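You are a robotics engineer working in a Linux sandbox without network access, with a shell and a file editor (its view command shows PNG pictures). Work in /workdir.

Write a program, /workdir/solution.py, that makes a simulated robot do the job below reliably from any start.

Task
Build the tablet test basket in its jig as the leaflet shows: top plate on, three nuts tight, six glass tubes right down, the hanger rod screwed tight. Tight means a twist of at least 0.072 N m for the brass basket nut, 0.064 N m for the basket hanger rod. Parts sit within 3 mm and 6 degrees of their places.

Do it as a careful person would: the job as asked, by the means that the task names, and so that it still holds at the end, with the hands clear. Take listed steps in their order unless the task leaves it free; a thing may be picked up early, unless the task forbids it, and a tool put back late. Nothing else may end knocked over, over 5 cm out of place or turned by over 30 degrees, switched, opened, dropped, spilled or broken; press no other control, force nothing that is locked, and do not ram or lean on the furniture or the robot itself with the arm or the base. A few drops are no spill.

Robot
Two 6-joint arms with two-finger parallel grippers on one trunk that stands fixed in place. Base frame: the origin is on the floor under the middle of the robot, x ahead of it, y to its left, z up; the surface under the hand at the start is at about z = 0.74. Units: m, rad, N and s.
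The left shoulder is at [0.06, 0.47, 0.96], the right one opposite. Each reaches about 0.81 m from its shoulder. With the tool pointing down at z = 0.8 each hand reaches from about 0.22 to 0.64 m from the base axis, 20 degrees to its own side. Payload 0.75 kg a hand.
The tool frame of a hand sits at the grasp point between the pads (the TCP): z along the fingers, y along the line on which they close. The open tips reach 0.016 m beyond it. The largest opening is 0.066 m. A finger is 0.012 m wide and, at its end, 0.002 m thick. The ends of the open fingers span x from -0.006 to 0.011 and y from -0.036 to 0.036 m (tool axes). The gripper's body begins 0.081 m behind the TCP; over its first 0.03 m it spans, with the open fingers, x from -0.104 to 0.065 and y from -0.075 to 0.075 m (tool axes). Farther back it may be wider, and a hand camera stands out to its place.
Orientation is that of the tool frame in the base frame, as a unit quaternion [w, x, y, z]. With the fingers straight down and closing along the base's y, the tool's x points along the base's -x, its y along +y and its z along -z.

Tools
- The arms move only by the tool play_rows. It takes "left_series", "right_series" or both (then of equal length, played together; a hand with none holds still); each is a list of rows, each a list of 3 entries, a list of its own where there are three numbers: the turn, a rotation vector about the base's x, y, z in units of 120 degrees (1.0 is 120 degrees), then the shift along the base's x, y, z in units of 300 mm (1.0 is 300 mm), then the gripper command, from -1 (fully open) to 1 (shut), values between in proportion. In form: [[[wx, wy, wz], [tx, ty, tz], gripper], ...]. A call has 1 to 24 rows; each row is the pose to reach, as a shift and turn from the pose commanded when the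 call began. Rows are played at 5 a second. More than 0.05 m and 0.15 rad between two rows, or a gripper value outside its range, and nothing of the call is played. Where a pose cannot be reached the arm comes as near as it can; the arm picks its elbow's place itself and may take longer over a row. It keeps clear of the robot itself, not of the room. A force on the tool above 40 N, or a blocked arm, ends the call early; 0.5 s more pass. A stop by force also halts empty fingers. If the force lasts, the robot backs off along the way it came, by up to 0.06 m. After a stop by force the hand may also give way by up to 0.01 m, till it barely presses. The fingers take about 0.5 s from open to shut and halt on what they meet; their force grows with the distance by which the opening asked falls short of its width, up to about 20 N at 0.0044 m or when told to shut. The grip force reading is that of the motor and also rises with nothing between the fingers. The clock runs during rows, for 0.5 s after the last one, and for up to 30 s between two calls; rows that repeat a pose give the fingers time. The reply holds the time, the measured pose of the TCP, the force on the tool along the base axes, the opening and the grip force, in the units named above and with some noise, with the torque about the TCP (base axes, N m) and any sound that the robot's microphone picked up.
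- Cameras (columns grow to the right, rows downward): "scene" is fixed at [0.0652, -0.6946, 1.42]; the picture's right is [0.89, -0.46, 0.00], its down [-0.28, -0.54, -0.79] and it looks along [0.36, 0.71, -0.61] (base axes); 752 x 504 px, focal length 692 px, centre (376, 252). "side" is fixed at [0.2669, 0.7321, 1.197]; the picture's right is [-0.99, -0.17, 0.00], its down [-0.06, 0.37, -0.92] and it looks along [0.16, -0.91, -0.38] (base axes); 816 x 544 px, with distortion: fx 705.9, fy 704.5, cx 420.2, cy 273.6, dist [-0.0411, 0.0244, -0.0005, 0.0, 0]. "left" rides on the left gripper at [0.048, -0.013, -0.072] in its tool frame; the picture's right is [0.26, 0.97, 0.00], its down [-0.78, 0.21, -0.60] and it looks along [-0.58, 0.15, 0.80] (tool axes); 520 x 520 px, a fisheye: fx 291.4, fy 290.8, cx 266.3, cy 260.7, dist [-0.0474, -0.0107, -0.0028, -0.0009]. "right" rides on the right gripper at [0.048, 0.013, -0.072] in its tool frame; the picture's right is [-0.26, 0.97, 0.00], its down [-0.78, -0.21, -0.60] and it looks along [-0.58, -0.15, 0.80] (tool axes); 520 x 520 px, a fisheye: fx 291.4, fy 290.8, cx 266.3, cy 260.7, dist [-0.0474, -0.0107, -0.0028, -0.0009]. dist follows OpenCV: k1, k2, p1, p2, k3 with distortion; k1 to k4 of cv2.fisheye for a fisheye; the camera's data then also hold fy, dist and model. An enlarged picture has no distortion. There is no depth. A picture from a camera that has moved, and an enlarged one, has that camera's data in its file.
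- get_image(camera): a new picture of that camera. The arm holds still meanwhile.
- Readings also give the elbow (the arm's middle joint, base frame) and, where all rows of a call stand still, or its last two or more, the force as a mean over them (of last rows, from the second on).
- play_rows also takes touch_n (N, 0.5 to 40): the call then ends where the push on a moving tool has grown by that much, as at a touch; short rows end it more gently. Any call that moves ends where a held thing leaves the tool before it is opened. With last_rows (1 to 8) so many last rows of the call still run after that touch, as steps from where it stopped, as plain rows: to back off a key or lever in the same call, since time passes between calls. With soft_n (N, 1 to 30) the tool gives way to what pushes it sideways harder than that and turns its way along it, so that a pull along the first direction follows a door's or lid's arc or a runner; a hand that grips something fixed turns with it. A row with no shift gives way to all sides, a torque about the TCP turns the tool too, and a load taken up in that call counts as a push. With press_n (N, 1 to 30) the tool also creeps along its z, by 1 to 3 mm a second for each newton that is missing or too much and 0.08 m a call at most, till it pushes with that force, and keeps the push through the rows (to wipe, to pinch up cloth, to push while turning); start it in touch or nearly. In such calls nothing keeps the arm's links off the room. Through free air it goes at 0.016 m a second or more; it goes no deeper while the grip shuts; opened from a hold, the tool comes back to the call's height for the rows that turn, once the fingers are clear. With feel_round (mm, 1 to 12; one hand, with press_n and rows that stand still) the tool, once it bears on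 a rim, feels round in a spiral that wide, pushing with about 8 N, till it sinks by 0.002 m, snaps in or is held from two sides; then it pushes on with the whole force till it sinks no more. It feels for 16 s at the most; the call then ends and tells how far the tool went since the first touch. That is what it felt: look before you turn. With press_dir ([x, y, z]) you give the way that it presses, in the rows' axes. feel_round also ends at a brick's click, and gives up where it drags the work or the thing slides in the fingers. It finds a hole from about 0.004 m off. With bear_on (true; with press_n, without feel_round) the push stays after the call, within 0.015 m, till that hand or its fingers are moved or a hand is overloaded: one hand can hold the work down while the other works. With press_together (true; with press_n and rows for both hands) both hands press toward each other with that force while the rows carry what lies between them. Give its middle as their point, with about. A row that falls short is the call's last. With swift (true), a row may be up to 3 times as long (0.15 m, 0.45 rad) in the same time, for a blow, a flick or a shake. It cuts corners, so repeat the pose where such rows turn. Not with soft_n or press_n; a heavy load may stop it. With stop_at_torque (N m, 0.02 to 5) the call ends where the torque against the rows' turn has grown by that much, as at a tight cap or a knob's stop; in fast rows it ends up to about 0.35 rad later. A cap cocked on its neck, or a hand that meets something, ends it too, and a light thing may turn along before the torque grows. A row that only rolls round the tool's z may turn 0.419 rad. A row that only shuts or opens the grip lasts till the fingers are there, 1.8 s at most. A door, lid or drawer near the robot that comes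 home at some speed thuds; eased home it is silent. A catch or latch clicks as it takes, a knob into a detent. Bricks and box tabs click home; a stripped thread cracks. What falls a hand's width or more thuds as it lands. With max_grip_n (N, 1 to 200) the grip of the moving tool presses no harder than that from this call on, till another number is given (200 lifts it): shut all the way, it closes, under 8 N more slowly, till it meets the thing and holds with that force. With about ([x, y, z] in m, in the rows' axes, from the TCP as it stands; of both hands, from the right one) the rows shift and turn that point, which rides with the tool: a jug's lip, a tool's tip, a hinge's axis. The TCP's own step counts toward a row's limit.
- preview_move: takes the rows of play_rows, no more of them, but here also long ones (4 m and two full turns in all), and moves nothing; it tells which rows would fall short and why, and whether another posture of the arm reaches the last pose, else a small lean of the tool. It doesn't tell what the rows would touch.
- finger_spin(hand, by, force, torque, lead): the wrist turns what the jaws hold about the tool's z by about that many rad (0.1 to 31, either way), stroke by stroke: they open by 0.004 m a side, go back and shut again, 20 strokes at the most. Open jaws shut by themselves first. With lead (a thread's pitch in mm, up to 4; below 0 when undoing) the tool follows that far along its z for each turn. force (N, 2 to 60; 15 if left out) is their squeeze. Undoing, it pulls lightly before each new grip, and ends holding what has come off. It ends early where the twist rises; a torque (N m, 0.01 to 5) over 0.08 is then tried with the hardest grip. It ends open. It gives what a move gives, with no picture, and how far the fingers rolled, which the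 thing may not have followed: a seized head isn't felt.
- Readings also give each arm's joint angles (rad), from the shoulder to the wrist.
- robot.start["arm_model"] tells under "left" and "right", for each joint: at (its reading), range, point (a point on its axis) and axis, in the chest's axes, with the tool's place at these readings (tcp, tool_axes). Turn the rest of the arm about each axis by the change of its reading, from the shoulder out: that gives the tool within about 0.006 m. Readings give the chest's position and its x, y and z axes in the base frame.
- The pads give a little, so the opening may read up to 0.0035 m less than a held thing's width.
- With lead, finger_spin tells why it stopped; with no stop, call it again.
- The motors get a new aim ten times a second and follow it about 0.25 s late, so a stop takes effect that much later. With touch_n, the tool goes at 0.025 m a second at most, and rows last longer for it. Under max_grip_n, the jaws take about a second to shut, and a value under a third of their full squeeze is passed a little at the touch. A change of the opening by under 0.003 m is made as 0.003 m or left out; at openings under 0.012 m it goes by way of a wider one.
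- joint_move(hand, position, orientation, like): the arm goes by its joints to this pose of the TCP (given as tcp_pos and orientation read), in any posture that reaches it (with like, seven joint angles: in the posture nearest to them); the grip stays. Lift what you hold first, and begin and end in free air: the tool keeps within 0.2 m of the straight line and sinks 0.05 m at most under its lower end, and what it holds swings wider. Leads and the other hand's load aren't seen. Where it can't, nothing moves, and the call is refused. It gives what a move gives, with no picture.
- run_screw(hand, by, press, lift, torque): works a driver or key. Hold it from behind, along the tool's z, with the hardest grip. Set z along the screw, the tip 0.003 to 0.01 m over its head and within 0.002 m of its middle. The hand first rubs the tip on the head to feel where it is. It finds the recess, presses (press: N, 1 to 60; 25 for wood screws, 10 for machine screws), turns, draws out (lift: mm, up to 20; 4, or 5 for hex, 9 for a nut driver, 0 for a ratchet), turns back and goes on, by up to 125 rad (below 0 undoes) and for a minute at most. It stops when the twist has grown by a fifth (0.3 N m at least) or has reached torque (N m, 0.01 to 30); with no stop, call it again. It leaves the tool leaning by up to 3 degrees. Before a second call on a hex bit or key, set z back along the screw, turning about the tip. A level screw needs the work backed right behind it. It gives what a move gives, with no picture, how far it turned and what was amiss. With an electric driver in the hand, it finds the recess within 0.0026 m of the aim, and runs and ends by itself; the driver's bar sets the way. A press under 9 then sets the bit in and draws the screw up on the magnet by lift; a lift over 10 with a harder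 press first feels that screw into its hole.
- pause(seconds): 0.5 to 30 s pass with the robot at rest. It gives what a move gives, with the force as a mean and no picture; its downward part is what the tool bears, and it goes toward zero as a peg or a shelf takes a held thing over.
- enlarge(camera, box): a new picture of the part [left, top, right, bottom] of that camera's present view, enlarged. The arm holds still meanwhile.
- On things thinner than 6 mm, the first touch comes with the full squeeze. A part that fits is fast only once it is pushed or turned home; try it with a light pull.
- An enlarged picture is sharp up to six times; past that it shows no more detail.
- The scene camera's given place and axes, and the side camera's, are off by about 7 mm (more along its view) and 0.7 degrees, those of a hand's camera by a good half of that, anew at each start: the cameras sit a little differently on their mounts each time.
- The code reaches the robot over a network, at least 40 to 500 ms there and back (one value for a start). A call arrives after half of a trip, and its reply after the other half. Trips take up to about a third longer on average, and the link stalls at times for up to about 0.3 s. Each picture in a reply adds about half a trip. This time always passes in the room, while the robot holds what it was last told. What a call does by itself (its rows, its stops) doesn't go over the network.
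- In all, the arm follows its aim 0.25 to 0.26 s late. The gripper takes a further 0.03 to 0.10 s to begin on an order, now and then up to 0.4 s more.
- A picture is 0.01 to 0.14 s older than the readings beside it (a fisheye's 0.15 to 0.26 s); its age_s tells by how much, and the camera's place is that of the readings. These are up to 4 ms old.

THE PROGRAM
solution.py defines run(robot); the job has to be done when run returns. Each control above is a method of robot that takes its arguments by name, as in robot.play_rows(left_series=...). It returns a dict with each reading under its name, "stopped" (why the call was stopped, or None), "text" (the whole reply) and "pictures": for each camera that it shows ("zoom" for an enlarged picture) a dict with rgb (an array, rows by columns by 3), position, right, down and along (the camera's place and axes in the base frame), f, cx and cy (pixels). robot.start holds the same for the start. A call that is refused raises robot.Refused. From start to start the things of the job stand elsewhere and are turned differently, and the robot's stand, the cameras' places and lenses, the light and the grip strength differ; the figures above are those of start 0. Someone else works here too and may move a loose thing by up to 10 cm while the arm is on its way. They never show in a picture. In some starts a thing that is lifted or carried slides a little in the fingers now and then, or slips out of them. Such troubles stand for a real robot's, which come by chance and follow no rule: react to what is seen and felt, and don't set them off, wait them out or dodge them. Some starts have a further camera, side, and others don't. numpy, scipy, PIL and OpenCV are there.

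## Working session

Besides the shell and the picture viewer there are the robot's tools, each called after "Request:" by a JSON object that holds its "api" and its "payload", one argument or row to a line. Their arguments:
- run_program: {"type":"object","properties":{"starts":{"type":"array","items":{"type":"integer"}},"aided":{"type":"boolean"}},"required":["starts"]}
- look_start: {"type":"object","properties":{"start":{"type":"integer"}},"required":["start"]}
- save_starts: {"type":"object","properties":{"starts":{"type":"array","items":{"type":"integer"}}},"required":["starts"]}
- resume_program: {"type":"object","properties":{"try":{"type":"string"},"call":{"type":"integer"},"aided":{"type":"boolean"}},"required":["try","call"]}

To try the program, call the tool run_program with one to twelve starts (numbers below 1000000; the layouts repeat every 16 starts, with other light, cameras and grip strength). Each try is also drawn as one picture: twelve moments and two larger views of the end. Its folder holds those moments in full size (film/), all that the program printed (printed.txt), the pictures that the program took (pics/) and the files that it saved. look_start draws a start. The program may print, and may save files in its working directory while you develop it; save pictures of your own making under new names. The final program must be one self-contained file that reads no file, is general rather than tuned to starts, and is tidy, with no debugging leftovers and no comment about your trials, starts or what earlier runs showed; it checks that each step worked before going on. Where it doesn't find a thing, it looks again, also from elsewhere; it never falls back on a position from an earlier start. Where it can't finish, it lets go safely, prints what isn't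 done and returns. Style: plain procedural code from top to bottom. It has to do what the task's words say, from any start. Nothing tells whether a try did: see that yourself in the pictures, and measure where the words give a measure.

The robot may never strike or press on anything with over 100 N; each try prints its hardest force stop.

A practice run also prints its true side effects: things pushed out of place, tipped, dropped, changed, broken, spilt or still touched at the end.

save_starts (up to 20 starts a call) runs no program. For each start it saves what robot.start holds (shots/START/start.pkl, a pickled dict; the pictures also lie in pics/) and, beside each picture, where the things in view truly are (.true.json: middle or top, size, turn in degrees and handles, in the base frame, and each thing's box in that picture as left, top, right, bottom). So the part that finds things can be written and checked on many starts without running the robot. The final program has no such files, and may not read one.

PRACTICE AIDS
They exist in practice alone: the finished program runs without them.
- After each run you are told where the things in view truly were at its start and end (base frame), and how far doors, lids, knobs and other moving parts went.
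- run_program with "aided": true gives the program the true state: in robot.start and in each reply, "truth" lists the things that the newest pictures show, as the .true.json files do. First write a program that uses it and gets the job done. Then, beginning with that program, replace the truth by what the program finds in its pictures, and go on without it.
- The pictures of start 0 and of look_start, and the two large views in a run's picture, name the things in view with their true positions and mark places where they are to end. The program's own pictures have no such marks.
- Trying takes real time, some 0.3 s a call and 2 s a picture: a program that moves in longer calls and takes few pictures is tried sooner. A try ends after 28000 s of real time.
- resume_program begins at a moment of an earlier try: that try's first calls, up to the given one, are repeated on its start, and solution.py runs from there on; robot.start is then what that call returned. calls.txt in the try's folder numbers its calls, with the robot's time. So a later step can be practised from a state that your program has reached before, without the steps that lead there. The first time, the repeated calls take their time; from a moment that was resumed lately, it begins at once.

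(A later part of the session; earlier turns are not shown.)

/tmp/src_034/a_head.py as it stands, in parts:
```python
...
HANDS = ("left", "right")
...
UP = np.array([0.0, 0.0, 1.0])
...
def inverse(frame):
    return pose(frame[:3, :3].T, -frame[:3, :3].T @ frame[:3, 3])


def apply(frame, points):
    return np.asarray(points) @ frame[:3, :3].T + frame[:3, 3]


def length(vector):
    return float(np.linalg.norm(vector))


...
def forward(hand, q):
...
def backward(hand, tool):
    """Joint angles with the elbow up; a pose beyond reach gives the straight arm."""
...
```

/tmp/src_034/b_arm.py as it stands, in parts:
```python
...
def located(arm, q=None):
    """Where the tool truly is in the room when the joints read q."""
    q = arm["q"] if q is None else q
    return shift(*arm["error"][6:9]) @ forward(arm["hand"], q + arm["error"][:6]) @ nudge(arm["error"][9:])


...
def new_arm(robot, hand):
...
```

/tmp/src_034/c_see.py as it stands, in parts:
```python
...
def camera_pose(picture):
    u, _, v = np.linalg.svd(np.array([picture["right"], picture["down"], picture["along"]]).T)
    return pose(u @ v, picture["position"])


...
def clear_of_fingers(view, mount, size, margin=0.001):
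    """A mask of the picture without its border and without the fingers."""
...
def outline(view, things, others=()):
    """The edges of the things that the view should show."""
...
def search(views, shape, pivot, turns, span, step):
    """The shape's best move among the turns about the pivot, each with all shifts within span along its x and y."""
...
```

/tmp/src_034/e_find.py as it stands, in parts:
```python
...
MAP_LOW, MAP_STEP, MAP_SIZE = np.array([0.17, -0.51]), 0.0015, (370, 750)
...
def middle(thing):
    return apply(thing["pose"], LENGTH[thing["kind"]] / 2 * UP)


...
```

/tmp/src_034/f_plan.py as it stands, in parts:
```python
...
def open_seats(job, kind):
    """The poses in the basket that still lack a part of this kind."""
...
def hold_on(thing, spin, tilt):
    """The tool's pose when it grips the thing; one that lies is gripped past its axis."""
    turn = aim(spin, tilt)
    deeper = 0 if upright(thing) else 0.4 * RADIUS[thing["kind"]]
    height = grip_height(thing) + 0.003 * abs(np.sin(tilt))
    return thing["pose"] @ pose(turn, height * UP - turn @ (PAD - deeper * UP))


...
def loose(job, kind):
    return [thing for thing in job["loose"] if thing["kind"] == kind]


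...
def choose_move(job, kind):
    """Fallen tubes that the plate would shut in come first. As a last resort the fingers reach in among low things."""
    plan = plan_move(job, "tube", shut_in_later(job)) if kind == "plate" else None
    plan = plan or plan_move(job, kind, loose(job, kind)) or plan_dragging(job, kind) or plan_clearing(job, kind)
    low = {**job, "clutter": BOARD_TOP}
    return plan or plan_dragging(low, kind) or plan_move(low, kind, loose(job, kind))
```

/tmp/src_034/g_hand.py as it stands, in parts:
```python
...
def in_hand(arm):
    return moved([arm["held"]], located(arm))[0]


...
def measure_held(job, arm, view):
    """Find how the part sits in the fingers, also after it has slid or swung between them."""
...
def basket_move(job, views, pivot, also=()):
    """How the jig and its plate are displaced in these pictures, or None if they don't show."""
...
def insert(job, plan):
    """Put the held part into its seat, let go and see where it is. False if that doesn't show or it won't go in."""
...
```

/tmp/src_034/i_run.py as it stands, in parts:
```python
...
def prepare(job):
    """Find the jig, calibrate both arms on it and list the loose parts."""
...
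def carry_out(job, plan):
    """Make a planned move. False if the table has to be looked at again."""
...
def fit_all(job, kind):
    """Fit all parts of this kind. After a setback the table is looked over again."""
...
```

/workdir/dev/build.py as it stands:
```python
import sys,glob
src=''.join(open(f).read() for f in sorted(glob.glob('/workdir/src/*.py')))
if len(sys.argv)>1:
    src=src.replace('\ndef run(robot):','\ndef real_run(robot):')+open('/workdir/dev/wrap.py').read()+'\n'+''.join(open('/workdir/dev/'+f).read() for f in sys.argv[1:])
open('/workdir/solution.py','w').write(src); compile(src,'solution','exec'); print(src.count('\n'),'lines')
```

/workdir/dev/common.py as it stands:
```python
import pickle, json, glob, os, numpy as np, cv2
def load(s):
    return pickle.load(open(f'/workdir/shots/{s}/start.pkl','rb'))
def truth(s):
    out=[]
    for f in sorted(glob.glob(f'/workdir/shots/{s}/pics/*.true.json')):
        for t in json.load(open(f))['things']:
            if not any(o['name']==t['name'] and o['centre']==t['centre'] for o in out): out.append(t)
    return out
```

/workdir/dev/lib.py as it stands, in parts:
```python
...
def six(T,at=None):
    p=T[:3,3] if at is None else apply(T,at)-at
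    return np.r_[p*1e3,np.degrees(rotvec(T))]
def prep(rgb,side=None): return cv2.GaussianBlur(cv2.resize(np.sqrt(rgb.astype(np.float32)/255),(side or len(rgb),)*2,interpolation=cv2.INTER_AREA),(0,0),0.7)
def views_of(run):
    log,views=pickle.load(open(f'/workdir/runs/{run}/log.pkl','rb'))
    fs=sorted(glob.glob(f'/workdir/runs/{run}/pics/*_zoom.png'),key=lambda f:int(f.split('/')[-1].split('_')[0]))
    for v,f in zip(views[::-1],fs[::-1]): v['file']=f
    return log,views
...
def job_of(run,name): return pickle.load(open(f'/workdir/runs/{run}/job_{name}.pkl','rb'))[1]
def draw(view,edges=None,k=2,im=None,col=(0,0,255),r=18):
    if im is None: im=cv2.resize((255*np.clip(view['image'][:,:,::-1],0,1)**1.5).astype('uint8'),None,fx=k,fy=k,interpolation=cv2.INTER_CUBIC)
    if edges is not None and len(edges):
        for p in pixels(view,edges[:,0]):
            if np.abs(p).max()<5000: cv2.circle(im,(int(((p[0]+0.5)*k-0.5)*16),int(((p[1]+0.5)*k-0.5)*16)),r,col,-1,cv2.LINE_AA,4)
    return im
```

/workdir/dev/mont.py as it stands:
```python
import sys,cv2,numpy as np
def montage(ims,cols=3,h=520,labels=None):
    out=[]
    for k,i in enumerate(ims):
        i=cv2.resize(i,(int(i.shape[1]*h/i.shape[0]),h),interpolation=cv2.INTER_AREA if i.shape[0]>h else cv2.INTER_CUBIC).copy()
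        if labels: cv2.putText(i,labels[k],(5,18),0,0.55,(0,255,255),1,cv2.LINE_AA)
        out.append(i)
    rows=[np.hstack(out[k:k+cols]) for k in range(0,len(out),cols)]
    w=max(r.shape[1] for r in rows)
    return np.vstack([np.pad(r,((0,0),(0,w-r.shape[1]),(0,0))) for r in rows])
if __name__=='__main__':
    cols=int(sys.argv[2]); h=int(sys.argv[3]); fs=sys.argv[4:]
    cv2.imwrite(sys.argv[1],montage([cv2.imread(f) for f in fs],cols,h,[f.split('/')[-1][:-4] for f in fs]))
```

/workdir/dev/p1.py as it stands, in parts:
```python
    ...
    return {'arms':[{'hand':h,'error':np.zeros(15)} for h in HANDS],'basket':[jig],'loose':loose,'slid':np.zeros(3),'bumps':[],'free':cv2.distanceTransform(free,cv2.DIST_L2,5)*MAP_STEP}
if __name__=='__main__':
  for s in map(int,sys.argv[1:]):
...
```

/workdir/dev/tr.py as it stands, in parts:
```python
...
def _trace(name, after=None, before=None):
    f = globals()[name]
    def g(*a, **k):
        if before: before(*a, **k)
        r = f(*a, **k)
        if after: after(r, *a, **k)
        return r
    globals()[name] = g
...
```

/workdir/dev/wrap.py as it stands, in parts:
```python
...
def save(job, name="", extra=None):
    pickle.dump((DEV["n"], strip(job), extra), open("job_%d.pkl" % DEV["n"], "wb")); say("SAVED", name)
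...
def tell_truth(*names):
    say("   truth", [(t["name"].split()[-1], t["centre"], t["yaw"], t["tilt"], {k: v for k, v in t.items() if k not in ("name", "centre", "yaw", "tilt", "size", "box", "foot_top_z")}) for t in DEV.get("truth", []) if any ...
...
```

View /workdir/dev/m.png

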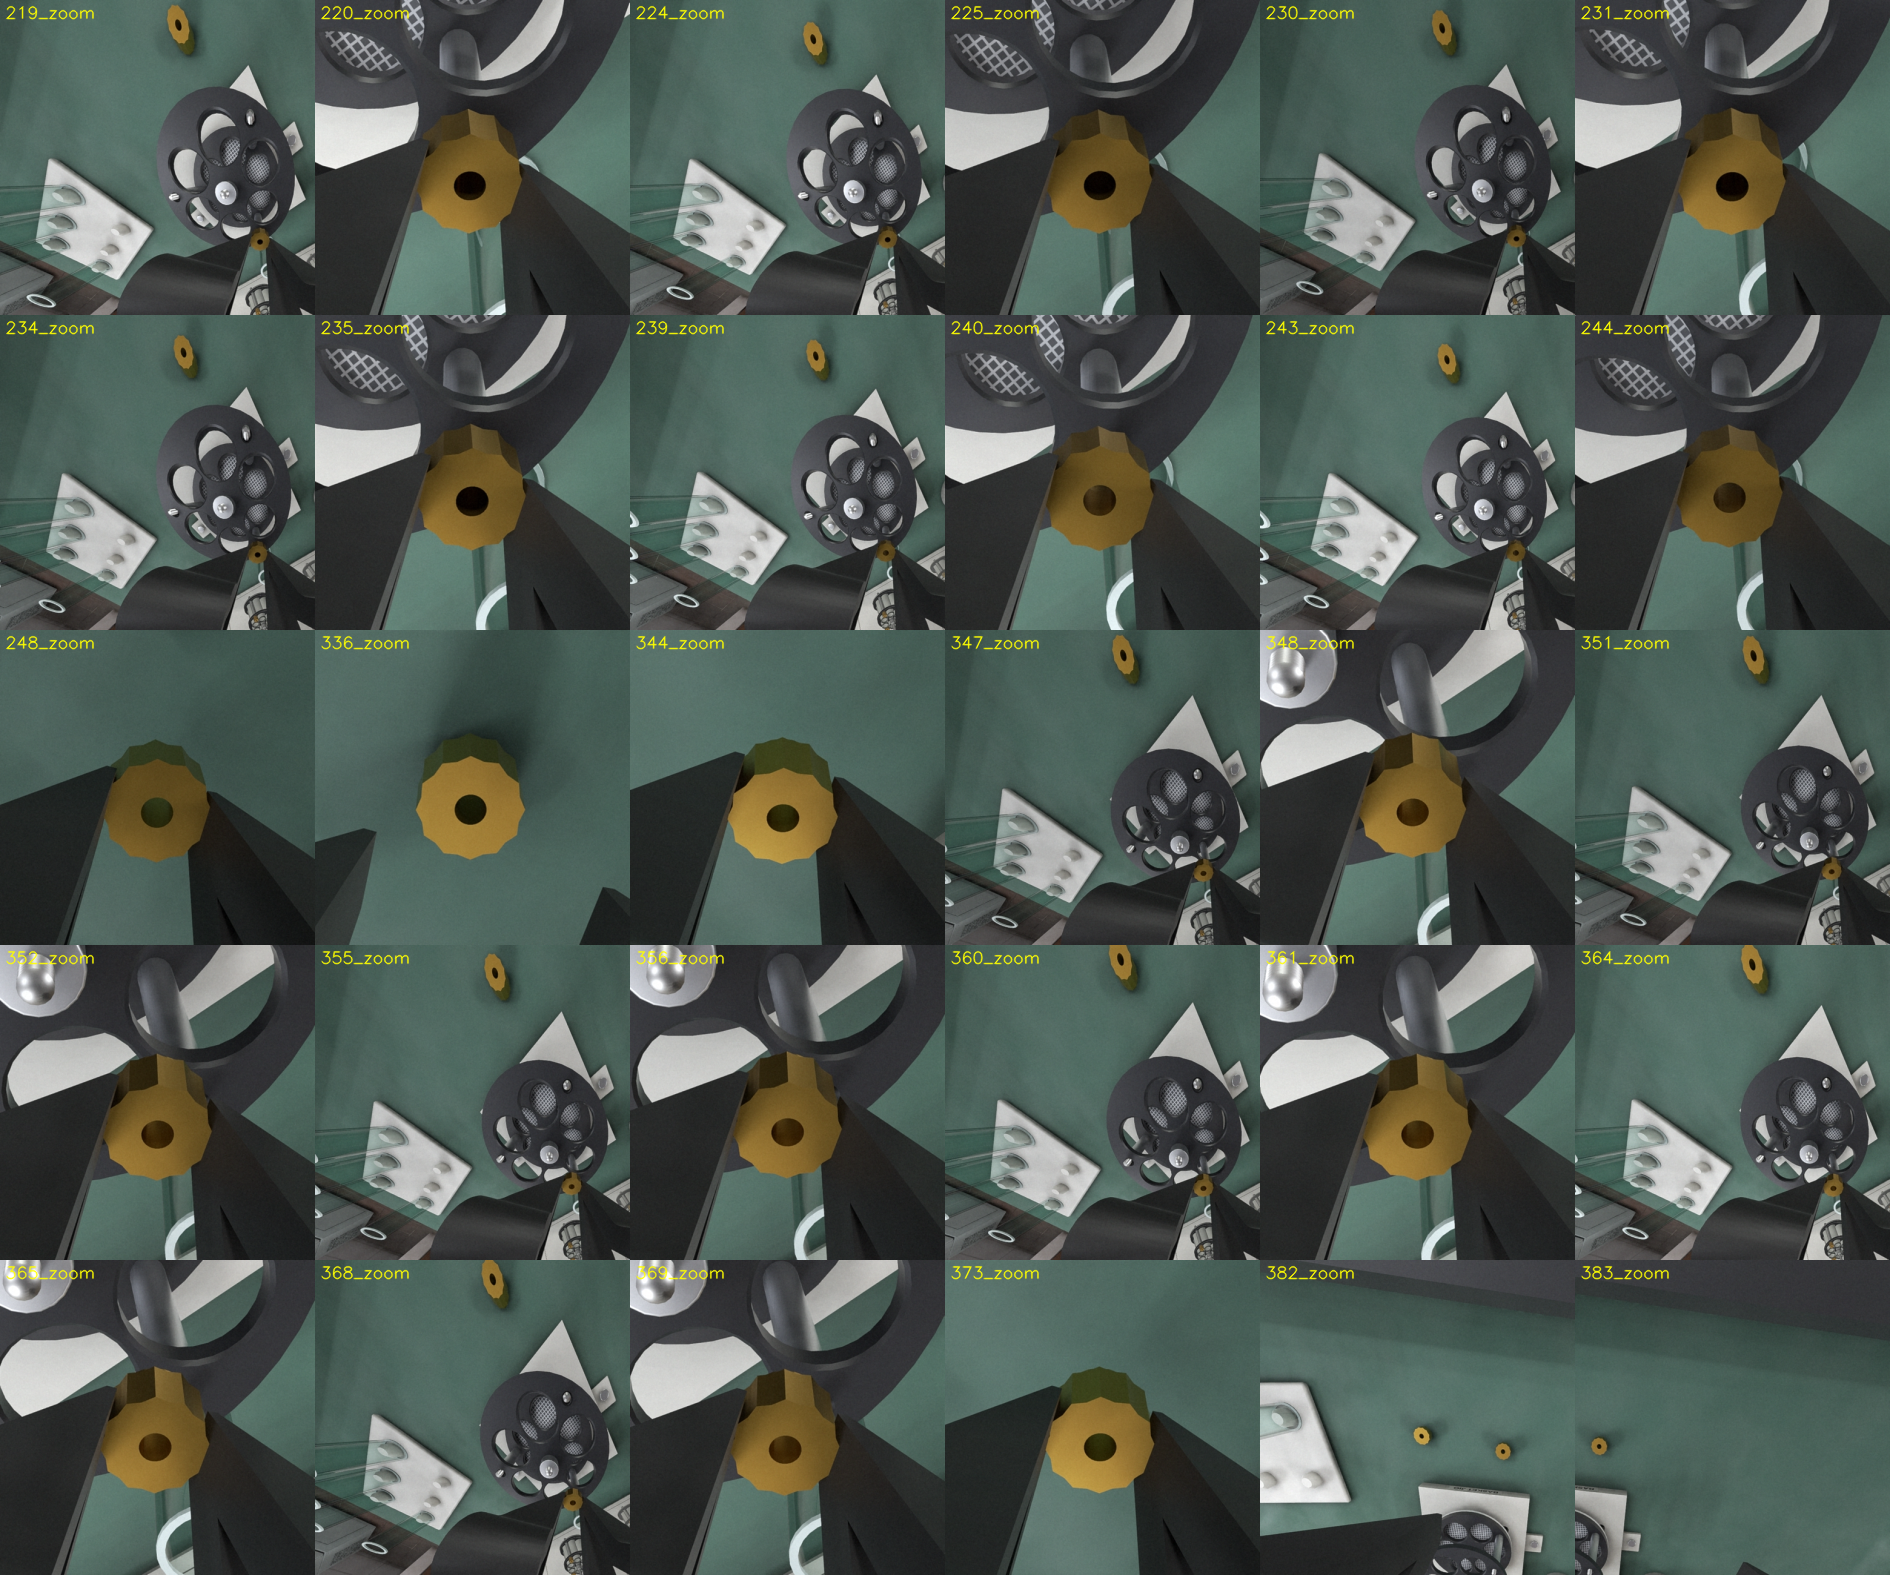

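```bash
cd /workdir/runs/034_start117; cat pics/203_zoom.json; echo; python3 - <<'E'
import cv2,numpy as np,sys
sys.path.insert(0,'/workdir/dev'); from mont import montage
ns=[202,207,212,219,224,230,234,239,243,347]
ims=[]
for n in ns:
    i=cv2.imread(f'pics/{n}_zoom.png'); h=len(i); ims.append((255*(i[int(.2*h):int(.88*h),int(.45*h):]/255)**.6).astype('uint8'))
cv2.imwrite('/workdir/dev/m.png',montage(ims,5,480,[str(n) for n in ns]))
ims=[(255*(cv2.imread(f'pics/{n}_zoom.png')/255)**.6).astype('uint8') for n in (203,208,213,220,225,231,235,240)]
cv2.imwrite('/workdir/dev/m2.png',montage(ims,4,480))
E
```

```text
{"position": [0.406, 0.1119, 0.9374], "right": [0.5848, 0.8105, 0.031], "down": [0.6826, -0.5126, 0.5209], "along": [0.4381, -0.2835, -0.8531], "f": 1047.1, "cx": 224.3, "cy": 417.6, "age_s": 0.151}
```

View /workdir/dev/m.png

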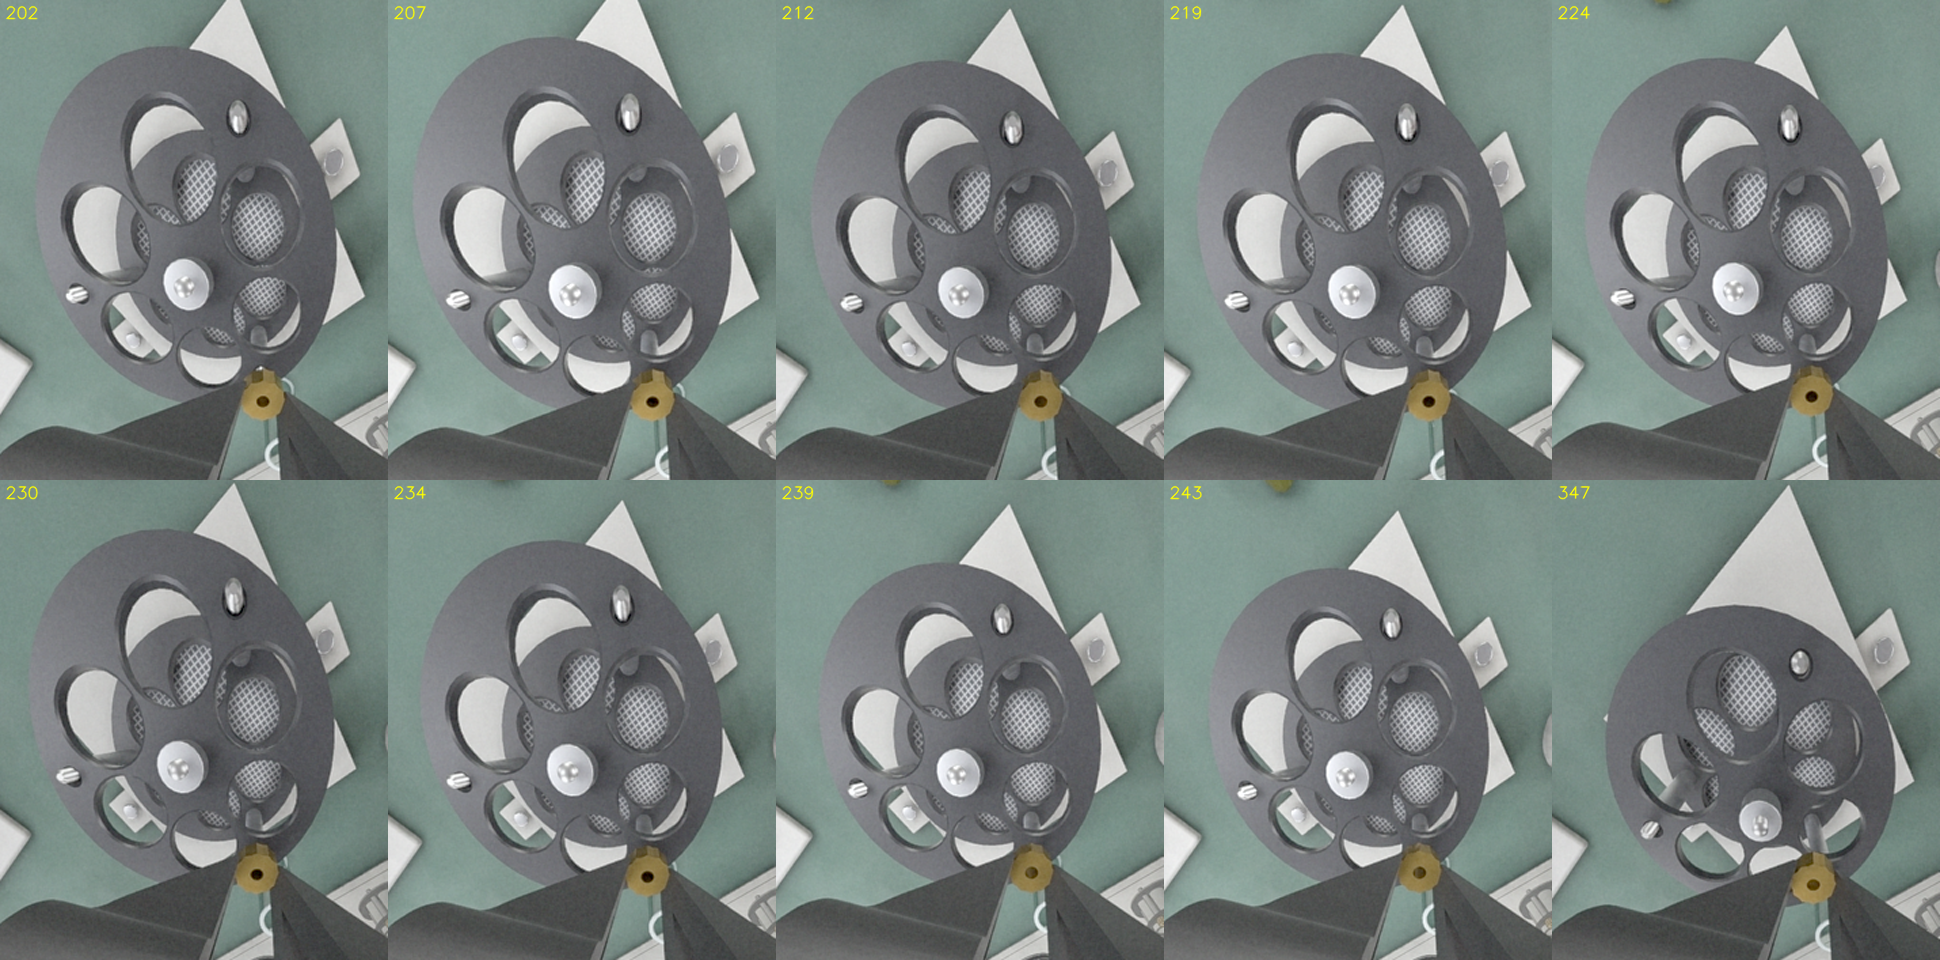

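View /workdir/dev/m2.png

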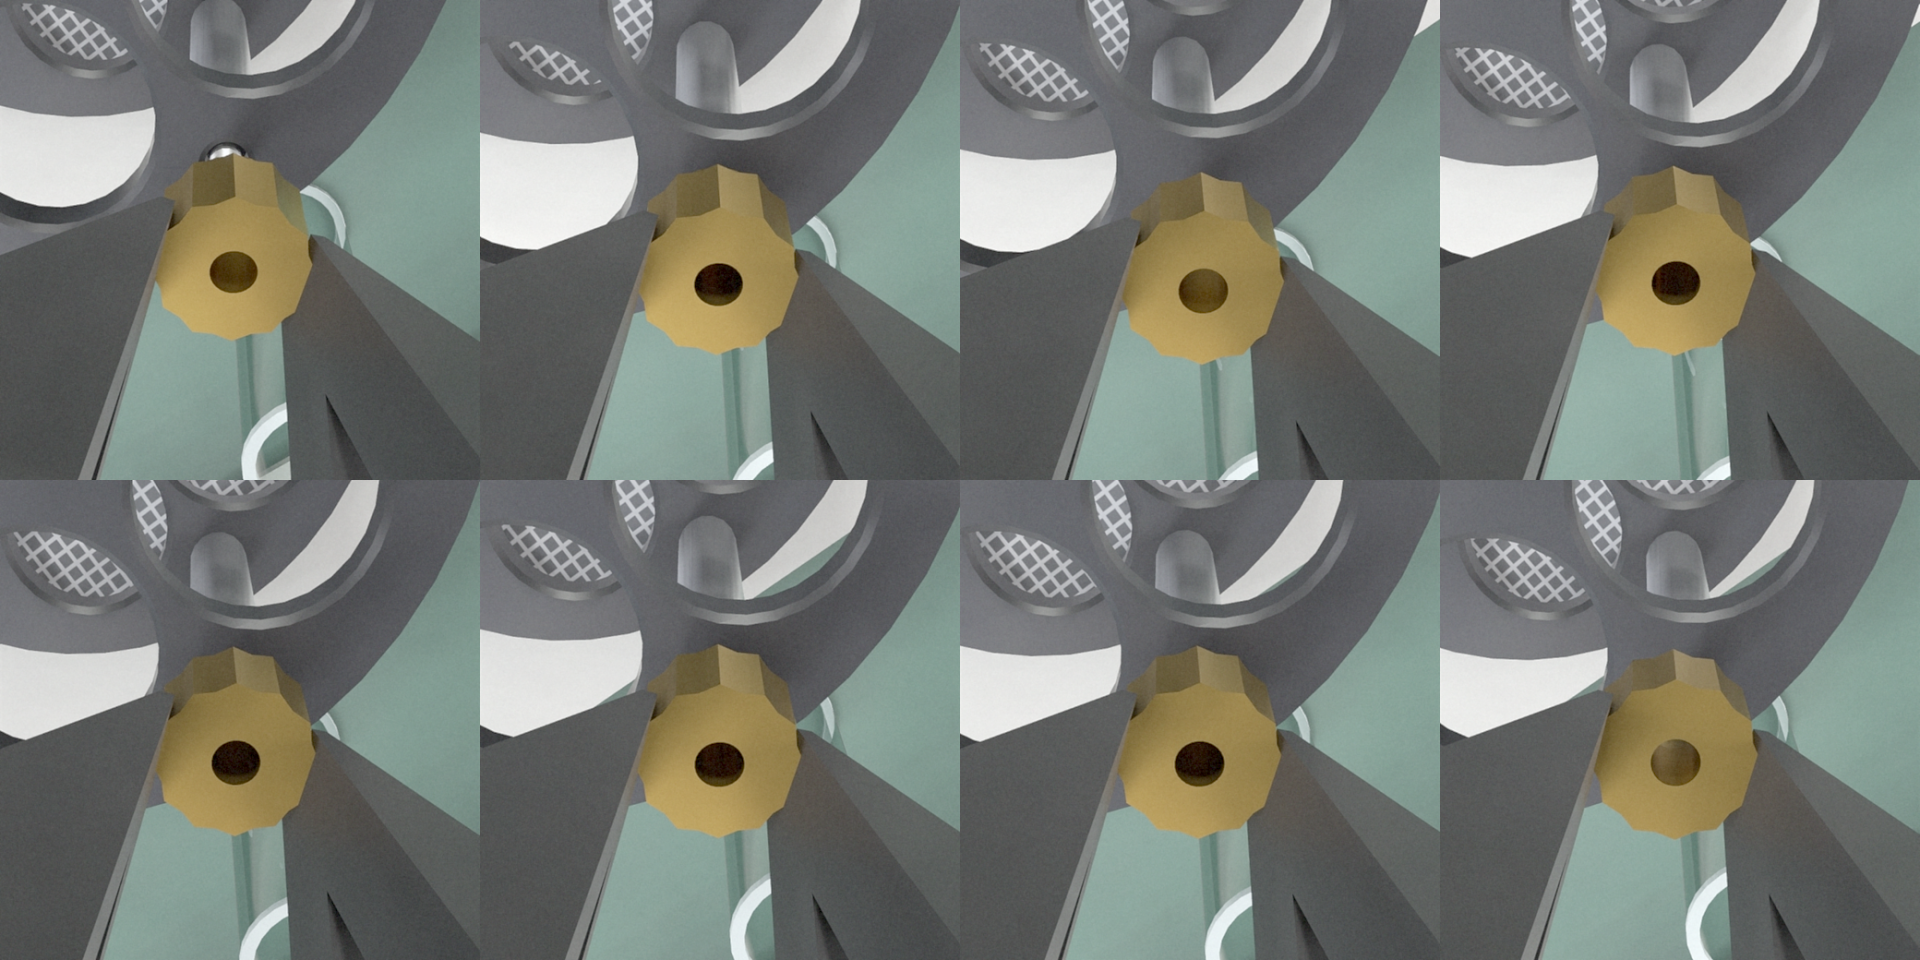

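```bash
cd /workdir/dev; cat > n7.py <<'E'
_trace("sight_seat", lambda r, job, arm, seat: tell_truth("frame", "top plate"))
def main(robot):
    job = {"arms": [new_arm(robot, hand) for hand in HANDS], "basket": [], "loose": [], "unsure": [], "bumps": [],
           "surveys": 0, "slid": np.zeros(3), "free": np.zeros(MAP_SIZE[::-1], np.float32)}
    prepare(job); fit_all(job, "plate")
    carry_out(job, choose_move(job, "nut"))
    save(job)
E
python3 build.py tr.py n7.py
```

```text
1979 lines
```

Request:
{"api": "run_program", "payload": {
  "starts": [117],
  "aided": true
}}

```text
start 117: the program ran to its end; ended at 297 s after 184 calls; force stops 0; side effects: none; picture: runs/035_start117/film.png
truly, at the start (base frame, m): basket top plate middle [0.293, 0.216, 0.752], turned 9.0 degrees; glass basket tube middle [0.277, -0.105, 0.787], turned -83.0 degrees; glass basket tube middle [0.283, -0.157, 0.787], turned -83.0 degrees; glass basket tube middle [0.289, -0.209, 0.787], turned -83.0 degrees; glass basket tube middle [0.484, 0.064, 0.779], turned -36.0 degrees; glass basket tube middle [0.471, -0.144, 0.779], turned 156.0 degrees; glass basket tube middle [0.348, -0.202, 0.787], turned -83.0 degrees; brass basket nut middle [0.452, 0.418, 0.746], turned -151.0 degrees; brass basket nut middle [0.388, 0.299, 0.746], turned 9.0 degrees; brass basket nut middle [0.284, 0.11, 0.746], turned 99.0 degrees; basket hanger rod middle [0.461, 0.193, 0.79], turned 88.0 degrees; tube draining board middle [0.313, -0.154, 0.751], turned -83.0 degrees; basket frame middle [0.392, 0.08, 0.788], turned -90.0 degrees; hanger stand middle [0.461, 0.193, 0.753], turned -92.0 degrees; basket leaflet middle [0.633, -0.025, 0.873], turned -88.0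 degrees; red hose plug middle [0.318, 0.555, 0.747], turned 180.0 degrees
truly, at the end (base frame, m): basket top plate middle [0.392, 0.08, 0.83], turned 30.0 degrees; glass basket tube middle [0.277, -0.105, 0.787], turned -83.0 degrees; glass basket tube middle [0.283, -0.157, 0.787], turned -83.0 degrees; glass basket tube middle [0.289, -0.209, 0.787], turned -83.0 degrees; glass basket tube middle [0.484, 0.064, 0.779], turned -36.0 degrees; glass basket tube middle [0.471, -0.144, 0.779], turned 156.0 degrees; glass basket tube middle [0.348, -0.202, 0.787], turned -83.0 degrees; brass basket nut middle [0.433, 0.08, 0.835], turned 174.0 degrees; brass basket nut middle [0.388, 0.299, 0.746], turned 9.0 degrees; brass basket nut middle [0.284, 0.11, 0.746], turned 99.0 degrees; basket hanger rod middle [0.461, 0.193, 0.79], turned 88.0 degrees; basket frame middle [0.392, 0.08, 0.788], turned -90.0 degrees; hanger stand middle [0.461, 0.193, 0.753], turned -92.0 degrees; basket leaflet middle [0.633, -0.025, 0.873], turned -88.0 degrees; tube draining board middle [0.313, -0.154, 0.751], turned -83.0 degrees
```

```bash
cd /workdir/dev; python3 build.py; tail -22 ../runs/035_start117/dev.txt | cut -c1-220; cat > z6.py <<'E'
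exec(open('lib.py').read())
R='/workdir/runs/034_start117/pics/'
ns=sorted(int(f.split('_')[-1][:-4]) for f in glob.glob('/workdir/runs/035_start117/job_*.pkl'))
job=job_of('035_start117',ns[1]); arm=job['arms'][0]
j0=json.load(open(R+'000_left.json'))
st=pickle.load(open('/workdir/runs/035_start117/log.pkl','rb'))[0]
# nominal mount from any zoom of run 035
log,views=views_of('035_start117'); v=views[0]; cam=camera_pose(json.load(open(v['file'].replace('.png','.json'))))
nominal=inverse(forward('left',v['q']))@cam
def pic(n,width,centre):
    j=json.load(open(R+'%d_zoom.json'%n)); rgb=cv2.imread(R+'%d_zoom.png'%n)[:,:,::-1]
    arm['q']=backward('left',camera_pose(j)@inverse(nominal)); arm['width']=width
    local=apply(inverse(located(arm)@arm['mount']),centre() if callable(centre) else centre)
    side=int(len(rgb)*min(5000*length(local)/j['f'],1)); scale=side/len(rgb)
    view={'image':prep(rgb,side),'slopes':{},'focal':scale*j['f'],'centre':scale*np.array([j['cx'],j['cy']])-0.5,'camera':located(arm)@arm['mount'],'q':arm['q'],'width':width}
    return {**view,'clear':clear_of_fingers(view,arm['mount'],(side,side))}
SH=[]
_m=match
def match(*a,**k):
    r=_m(*a,**k); SH.append('%.2f'%r[1]); return r
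def replay(show=False):
    nut=min(loose(job,'nut'),key=lambda t:length(middle(t)[:2]-(0.388,0.299)))
    seat=max(open_seats(job,'nut'),key=lambda s:s[0,3])
    tool=hold_on({'kind':'nut','pose':np.eye(4)},0,0); arm['held']={'kind':'nut','pose':inverse(tool)}
    v=pic(198,0.0139,lambda:middle(in_hand(arm))); ok=measure_held(job,arm,v); print(198,ok,six(tool@arm['held']['pose']),SH); SH.clear()
    ims=[draw(v,outline(v,[in_hand(arm)]),2)]
    for n in (202,207,212,219,224,230,234,239):
        w=pic(n,0.0139,job['basket'][0]['pose'][:3,3]+0.05*UP); v=pic(n+1,0.0139,lambda:middle(in_hand(arm)))
        ok=measure_held(job,arm,v); s1=list(SH); SH.clear()
        mv=basket_move(job,[w,v],seat,[in_hand(arm)])
        f=None if mv is None else six(inverse(mv@seat)@in_hand(arm)['pose'])
        print(n,ok,'in hand',six(tool@arm['held']['pose']),s1,'| seat',None if mv is None else six(inverse(seat)@mv@seat),SH,'| foot',f, '' if f is None else '%.1f'%(length(f[:2])+f[2])); SH.clear()
        ims.append(draw(v,outline(v,[in_hand(arm)]),2))
    cv2.imwrite('m.png',montage(ims,5,380))
if __name__=='__main__': replay()
E
python3 z6.py
```

```text
1841 lines
[155 248s cpu16]   inspect [ 0.02 -0.26  0.15  0.06  0.22  0.17] ['0.65', '0.66', '0.29'] [([0.392, 0.08, 0.83], 30.0, 0)]
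[155 248s cpu16] move_one True
[155 248s cpu18] PLAN nut left final tilt 0 cost 0.9 from [468. 416. 747.] to [449.  78. 824.] grip 5
[155 248s cpu18] SAVED 
[159 259s cpu18]   find_again [ 0.11  0.39  0.42  0.01  0.   -0.  ] ['0.59']
[163 266s cpu18]     settle True [1.23 0.34 0.65]
[164 268s cpu18]   fetch held w 14.1 g 25.9 F [ 2.8 -0.7  1.6]
[167 272s cpu19]     held True [-0.1  -0.27 -0.15 -0.07 -0.76  0.  ] ['0.71', '0.61']
[171 278s cpu19]     held True [-0.08 -0.01  0.05  0.02  0.05  0.  ] ['0.61', '0.61']
[171 278s cpu19]     seat (array([ 0.22, -0.13, -0.53,  0.06,  0.06,  0.01]), 'part', array([-0.04,  0.43, 13.41,  0.05,  0.05, -0.15])) ['0.63']
[171 278s cpu19]    truth [('plate', [0.392, 0.08, 0.83], 30.0, 0, {}), ('frame', [0.392, 0.08, 0.788], -90.0, 0, {})]
[172 281s cpu19]     lower 9.5  left [-1.5   0.21  6.21  0.02  0.52  0.28] w 14.1 g 25.9 F [-3.7  2.8 -3.2] M [-0.11 -0.18 -0.03]
[175 286s cpu19]     settle True [-0.6   0.94 -0.71]
[176 288s cpu19]     lower 2.2 [([0.433, 0.08, 0.835], 174.0, 0)] left [-0.4   0.2   6.07 -0.11 -0.23 -0.07] w 14.1 g 26.0 F [-4.7  4.9 -0.7] M [-0.07 -0.09 -0.03]
[179 289s cpu19]     held True [ 0.2   0.   -0.13 -0.03 -0.44  0.  ] ['0.67', '0.67']
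[179 289s cpu19]     seat (array([ 0.62, -0.09, -0.23,  0.02,  0.05, -0.16]), 'part', array([-0.46,  0.16,  5.95, -0.11, -0.66,  0.09])) ['0.66']
[179 289s cpu19]    truth [('plate', [0.392, 0.08, 0.83], 30.0, 0, {}), ('frame', [0.392, 0.08, 0.788], -90.0, 0, {})]
[179 289s cpu19]   enter True [([0.433, 0.08, 0.835], 174.0, 0)]
[184 296s cpu20]   inspect [-0.24  0.23  0.8   0.07  0.09  0.  ] ['0.66', '0.66', '0.61'] [([0.433, 0.08, 0.835], 174.0, 0)]
[184 296s cpu20] move_one True
[184 296s cpu20] SAVED 
[184 296s cpu20] END rss 351 MB
198 True [-1.65 -0.26 -0.46  0.07 -0.74  0.  ] ['0.71', '0.71']
202 True in hand [-2.24 -0.59 -1.36 -0.02 -1.14 -0.  ] ['0.57', '0.55'] | seat [-0.86 -0.12 -1.05 -0.02 -0.16 -0.03] ['0.67', '0.67'] | foot [ -0.07   0.32  12.73  -0.11  -0.14 -50.04] 13.1
207 True in hand [-2.02 -0.41 -2.05  0.02 -1.69 -0.  ] ['0.63', '0.63'] | seat [ 0.58 -1.5  -0.72  0.59  0.28  0.02] ['0.66', '0.65'] | foot [ -0.74   0.85   6.17  -0.79  -1.17 -49.85] 7.3
212 True in hand [-1.69 -0.31 -2.28  0.06 -3.26  0.  ] ['0.61', '0.61'] | seat [-0.83 -0.32 -1.01  0.14 -0.14  0.22] ['0.63', '0.63'] | foot [ -0.5    1.46   9.92  -0.63  -0.81 -50.46] 11.5
219 True in hand [-1.6  -0.23 -2.43  0.18 -3.43  0.  ] ['0.64', '0.64'] | seat [ 1.08 -1.09 -1.28  0.25  0.26 -0.06] ['0.65', '0.64'] | foot [ -1.01   0.62   5.97  -0.14  -0.26 -49.54] 7.2
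224 True in hand [-1.46 -0.21 -2.47  0.32 -4.14  0.01] ['0.67', '0.67'] | seat [ 2.77 -2.04  4.88 -0.06  0.13  0.25] ['0.22', '0.35'] | foot [ -2.44   1.2    9.63   0.16  -0.36 -49.95] 12.3
230 True in hand [-1.5  -0.16 -2.49  0.45 -3.3   0.01] ['0.70', '0.66'] | seat None ['0.12', '0.19'] | foot None 
234 True in hand [-1.38 -0.13 -2.56  0.56 -3.88  0.01] ['0.65', '0.65'] | seat None ['0.18', '0.25'] | foot None 
239 True in hand [-1.5  -0.2  -2.37  0.59 -4.47  0.01] ['0.55', '0.61'] | seat None ['0.12', '0.19'] | foot None 
```

View /workdir/dev/m.png

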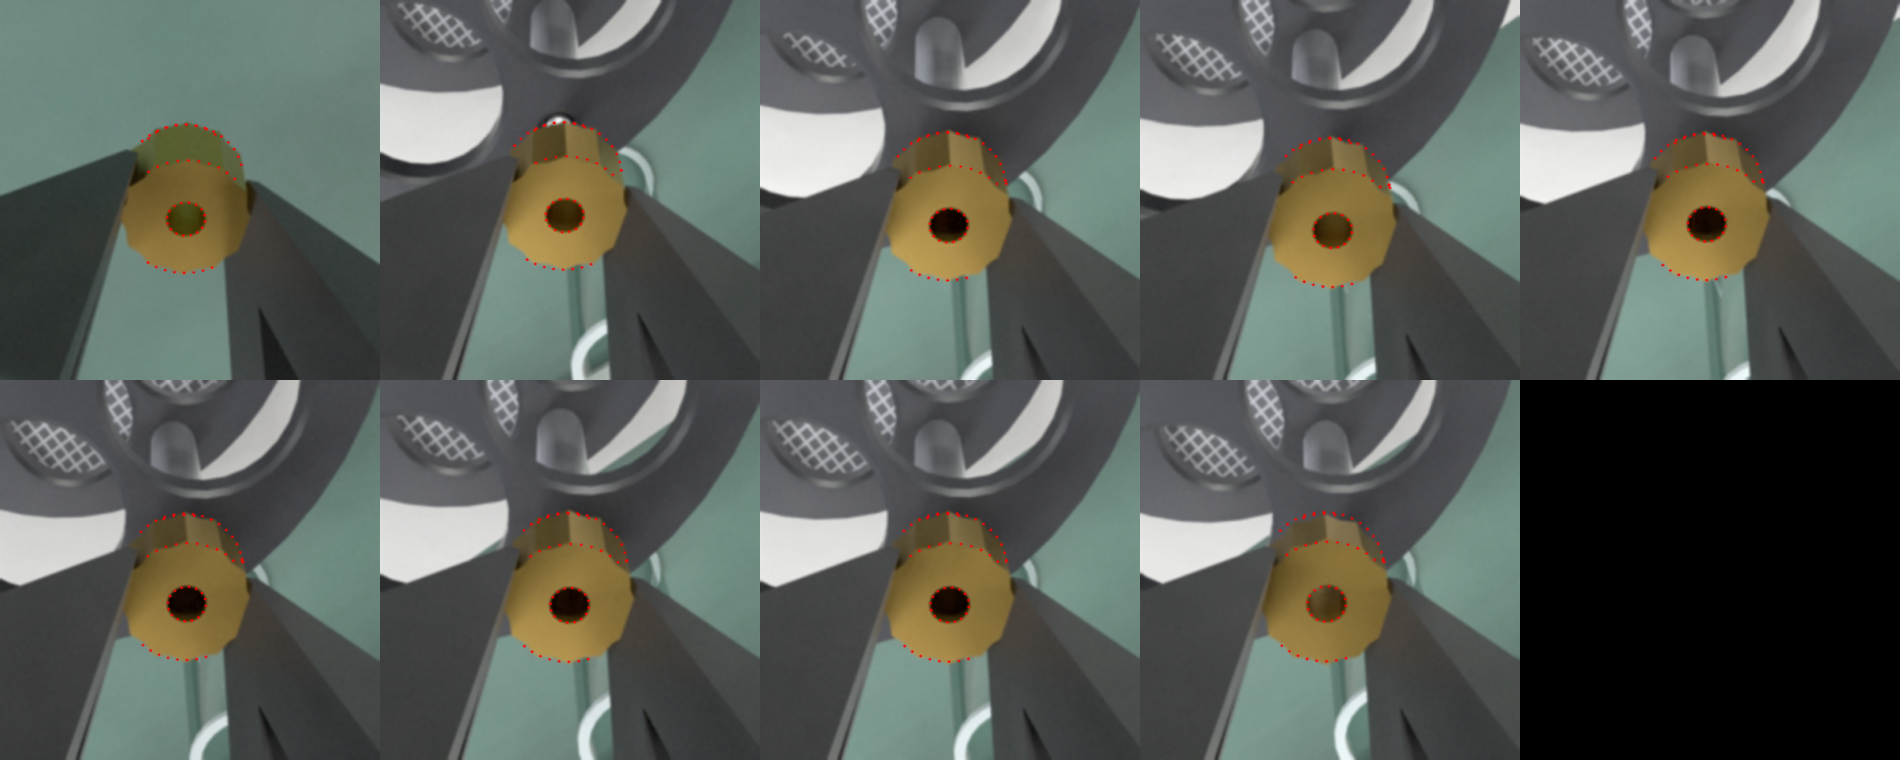

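```bash
cd /workdir/dev; cat > z7.py <<'E'
import re,glob,numpy as np
rows=[]
for f in sorted(glob.glob('/workdir/runs/0[23]*/dev.txt')):
    if f.split('/')[3]<'022': continue
    L=open(f).read().split('\n'); kind=None; part=None; low=None; hover=None
    for l in L:
        m=re.search(r'PLAN (\w+) (left|right) final tilt (\S+)',l)
        if m: kind,tilt=m.group(1),m.group(3)
        m=re.search(r"seat .*'part', array\(\[(.*?)\]\)",l)
        if m: hover=part; part=np.array([float(x) for x in m.group(1).split(',')])
        elif ' seat None' in l: hover=part; part=None
        m=re.search(r'lower 2.2 .*?(left|right) \[(.*?)\]',l)
        if m: low=np.array([float(x) for x in m.group(2).split()])
        m=re.search(r'enter (\w+) (.*)',l)
        if m and kind in('nut','rod'):
            rows.append((f.split('/')[3],kind,tilt,m.group(1),part,low,m.group(2)))
np.set_printoptions(precision=1,suppress=True)
for k in('nut','rod'):
    A=[r for r in rows if r[1]==k and r[3]=='True' and r[4] is not None]
    z=np.array([r[4][2] for r in A]); d=np.array([np.hypot(*r[4][:2]) for r in A]); zl=np.array([r[5][2] for r in A])
    P=[0,5,25,50,75,90,97,100]
    print(k,len(A),'z',np.percentile(z,P),'lat',np.percentile(d,P),'sum',np.percentile(z+d,P),'z by joints',np.percentile(zl,P))
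    for r in sorted(A,key=lambda r:-r[4][2]-np.hypot(*r[4][:2]))[:8]: print('   ',r[0],r[2],r[4],r[5][:3],r[6])
for r in rows:
    if r[3]!='True': print('REJ',*r)
E
python3 z7.py; grep -A200 "" ../runs/014_start5/dev.txt | grep -E "seen|over" | cut -c1-250 | head -20
```

```text
nut 212 z [1.7 3.5 4.1 4.4 4.9 5.2 6.1 7.7] lat [0.  0.2 0.3 0.5 0.9 1.1 1.5 2.1] sum [2.1 3.9 4.6 5.1 5.6 6.1 7.1 8. ] z by joints [2.2 3.3 4.1 4.4 4.9 5.2 5.9 7.3]
    030_start64 28 [ 0.5 -0.5  7.2 -0.2 -0.7 -0. ] [-0.4  0.3  5.1] [([0.533, -0.021, 0.838], 128.0, 1)]
    032_start91 0 [ 0.2 -0.   7.7 -0.3 -0.3  0.2] [-0.1 -0.2  6.1] [([0.483, 0.129, 0.838], -25.0, 1)]
    032_start103 28 [ 0.1 -0.4  7.4 -0.2 -0.5 -0.2] [-0.4  0.2  7.3] [([0.483, -0.072, 0.839], 85.0, 1)]
    027_start49 0 [-1.1  0.6  6.5 -0.1 -0.9  0.6] [0.6 0.2 5.5] [([0.483, 0.129, 0.837], 48.0, 1)]
    027_start63 0 [-0.6 -1.2  6.2  0.3  0.4 -0.1] [-0.1 -0.9  4.2] [([0.422, 0.045, 0.836], -70.0, 0)]
    023_start27 0 [ 0.3 -0.4  6.7  0.3 -0.3  0.1] [-0.5 -0.1  6. ] [([0.421, 0.094, 0.836], -129.0, 0)]
    030_start73 20 [-2.1 -0.5  5.1 -0.7 -0.9  0.2] [-1.1 -0.1  4.6] [([0.472, -0.006, 0.836], 43.0, 0)]
    028_start65 0 [-1.6 -0.5  5.2 -0.1 -0.8  0.3] [ 0.4 -1.1  5.7] []
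rod 76 z [2.4 3.4 4.2 4.6 5.1 5.5 6.  6.2] lat [0.1 0.2 0.4 0.7 0.9 1.2 1.5 2.4] sum [3.5 4.1 4.8 5.3 5.8 6.4 6.8 7.4] z by joints [1.5 3.5 4.1 4.6 4.9 5.4 5.7 5.8]
    032_start105 20 [ 1.2 -0.   6.1  0.1  0.3 -0. ] [0.5 0.2 4.6] [([0.493, 0.03, 0.888], 54.0, 0)]
    032_start96 28 [ 0.4 -0.7  6.   0.2  0.   0.3] [ 0.  -0.5  5. ] [([0.493, -0.02, 0.887], 89.0, 0)]
    026_start32 28 [ 0.9  1.   5.5 -0.2  0.1 -0.3] [0.4 0.8 4.4] [([0.492, -0.02, 0.887], 82.0, 0)]
    022_start9 20 [ 1.8 -0.   5.  -0.3  0.2  0.3] [1.4 0.5 4.5] [([0.492, 0.029, 0.886], 54.0, 0)]
    029_start73 20 [ 0.5 -0.3  5.9 -0.   0.1 -0.4] [ 0.1 -1.1  4.5] [([0.492, 0.03, 0.888], 54.0, 0)]
    027_start57 20 [ 0.7  1.4  5.  -0.3  0.6  0. ] [0.6 1.3 5.2] [([0.492, 0.03, 0.887], 54.0, 0)]
    023_start18 0 [-1.  -0.2  5.5  0.1  0.8 -0.1] [ 1.2 -1.1  4.7] [([0.441, 0.13, 0.887], 50.0, 1)]
    032_start110 20 [-0.2  0.1  6.2  0.1  0.1  0.2] [1.8 0.1 5.5] [([0.492, 0.08, 0.886], 83.0, 0)]
REJ 023_start18 rod 0 False [-1.1 -0.1  7.5  0.2  0.7 -0. ] [-0.6 -1.   7.8 -0.4 -0.  -0.1] [([0.442, 0.13, 0.886], 120.0, 0)]
REJ 023_start18 rod 0 False [-0.8  0.3  7.7  0.2  0.9 -0.1] [ 0.3 -0.9  8.  -0.2 -0.1 -0.1] [([0.442, 0.13, 0.886], 120.0, 0)]
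REJ 024_start13 rod 28 False None [ 0.8  0.4  5.3 -0.1 -0.1 -0.2] [([0.491, -0.019, 0.887], 51.0, 0)]
REJ 026_start39 nut 28 False [ 2.5 -0.5 10.1  0.2  0.1  0.5] [ 0.9 -0.2  7.4  0.  -0.2  0.3] [([0.422, -0.109, 0.841], 18.0, 1)]
REJ 026_start41 nut 20 False [ 1.9 -0.8  6.3 -0.3 -0.6  0. ] [ 2.3 -0.9  6.8 -0.2 -0.5 -0. ] [([0.534, 0.029, 0.838], 93.0, 1)]
REJ 027_start61 nut 28 False [ 2.7 -2.   7.  -0.  -0.8  0.3] [ 2.2 -0.9  6.8  0.  -0.2 -0.1] [([0.535, -0.023, 0.838], 147.0, 1)]
REJ 028_start71 nut 28 False [ 1.3 -0.2  9.4 -0.  -1.   0. ] [-0.3  0.6  6.7  0.3 -0.2 -0. ] []
REJ 032_start105 nut 20 False [ 4.2 -0.2 10.  -0.2 -0.9  0.1] [ 3.5  0.1 10.1  0.1 -0.2  0.1] [([0.536, 0.027, 0.841], 72.0, 1)]
```

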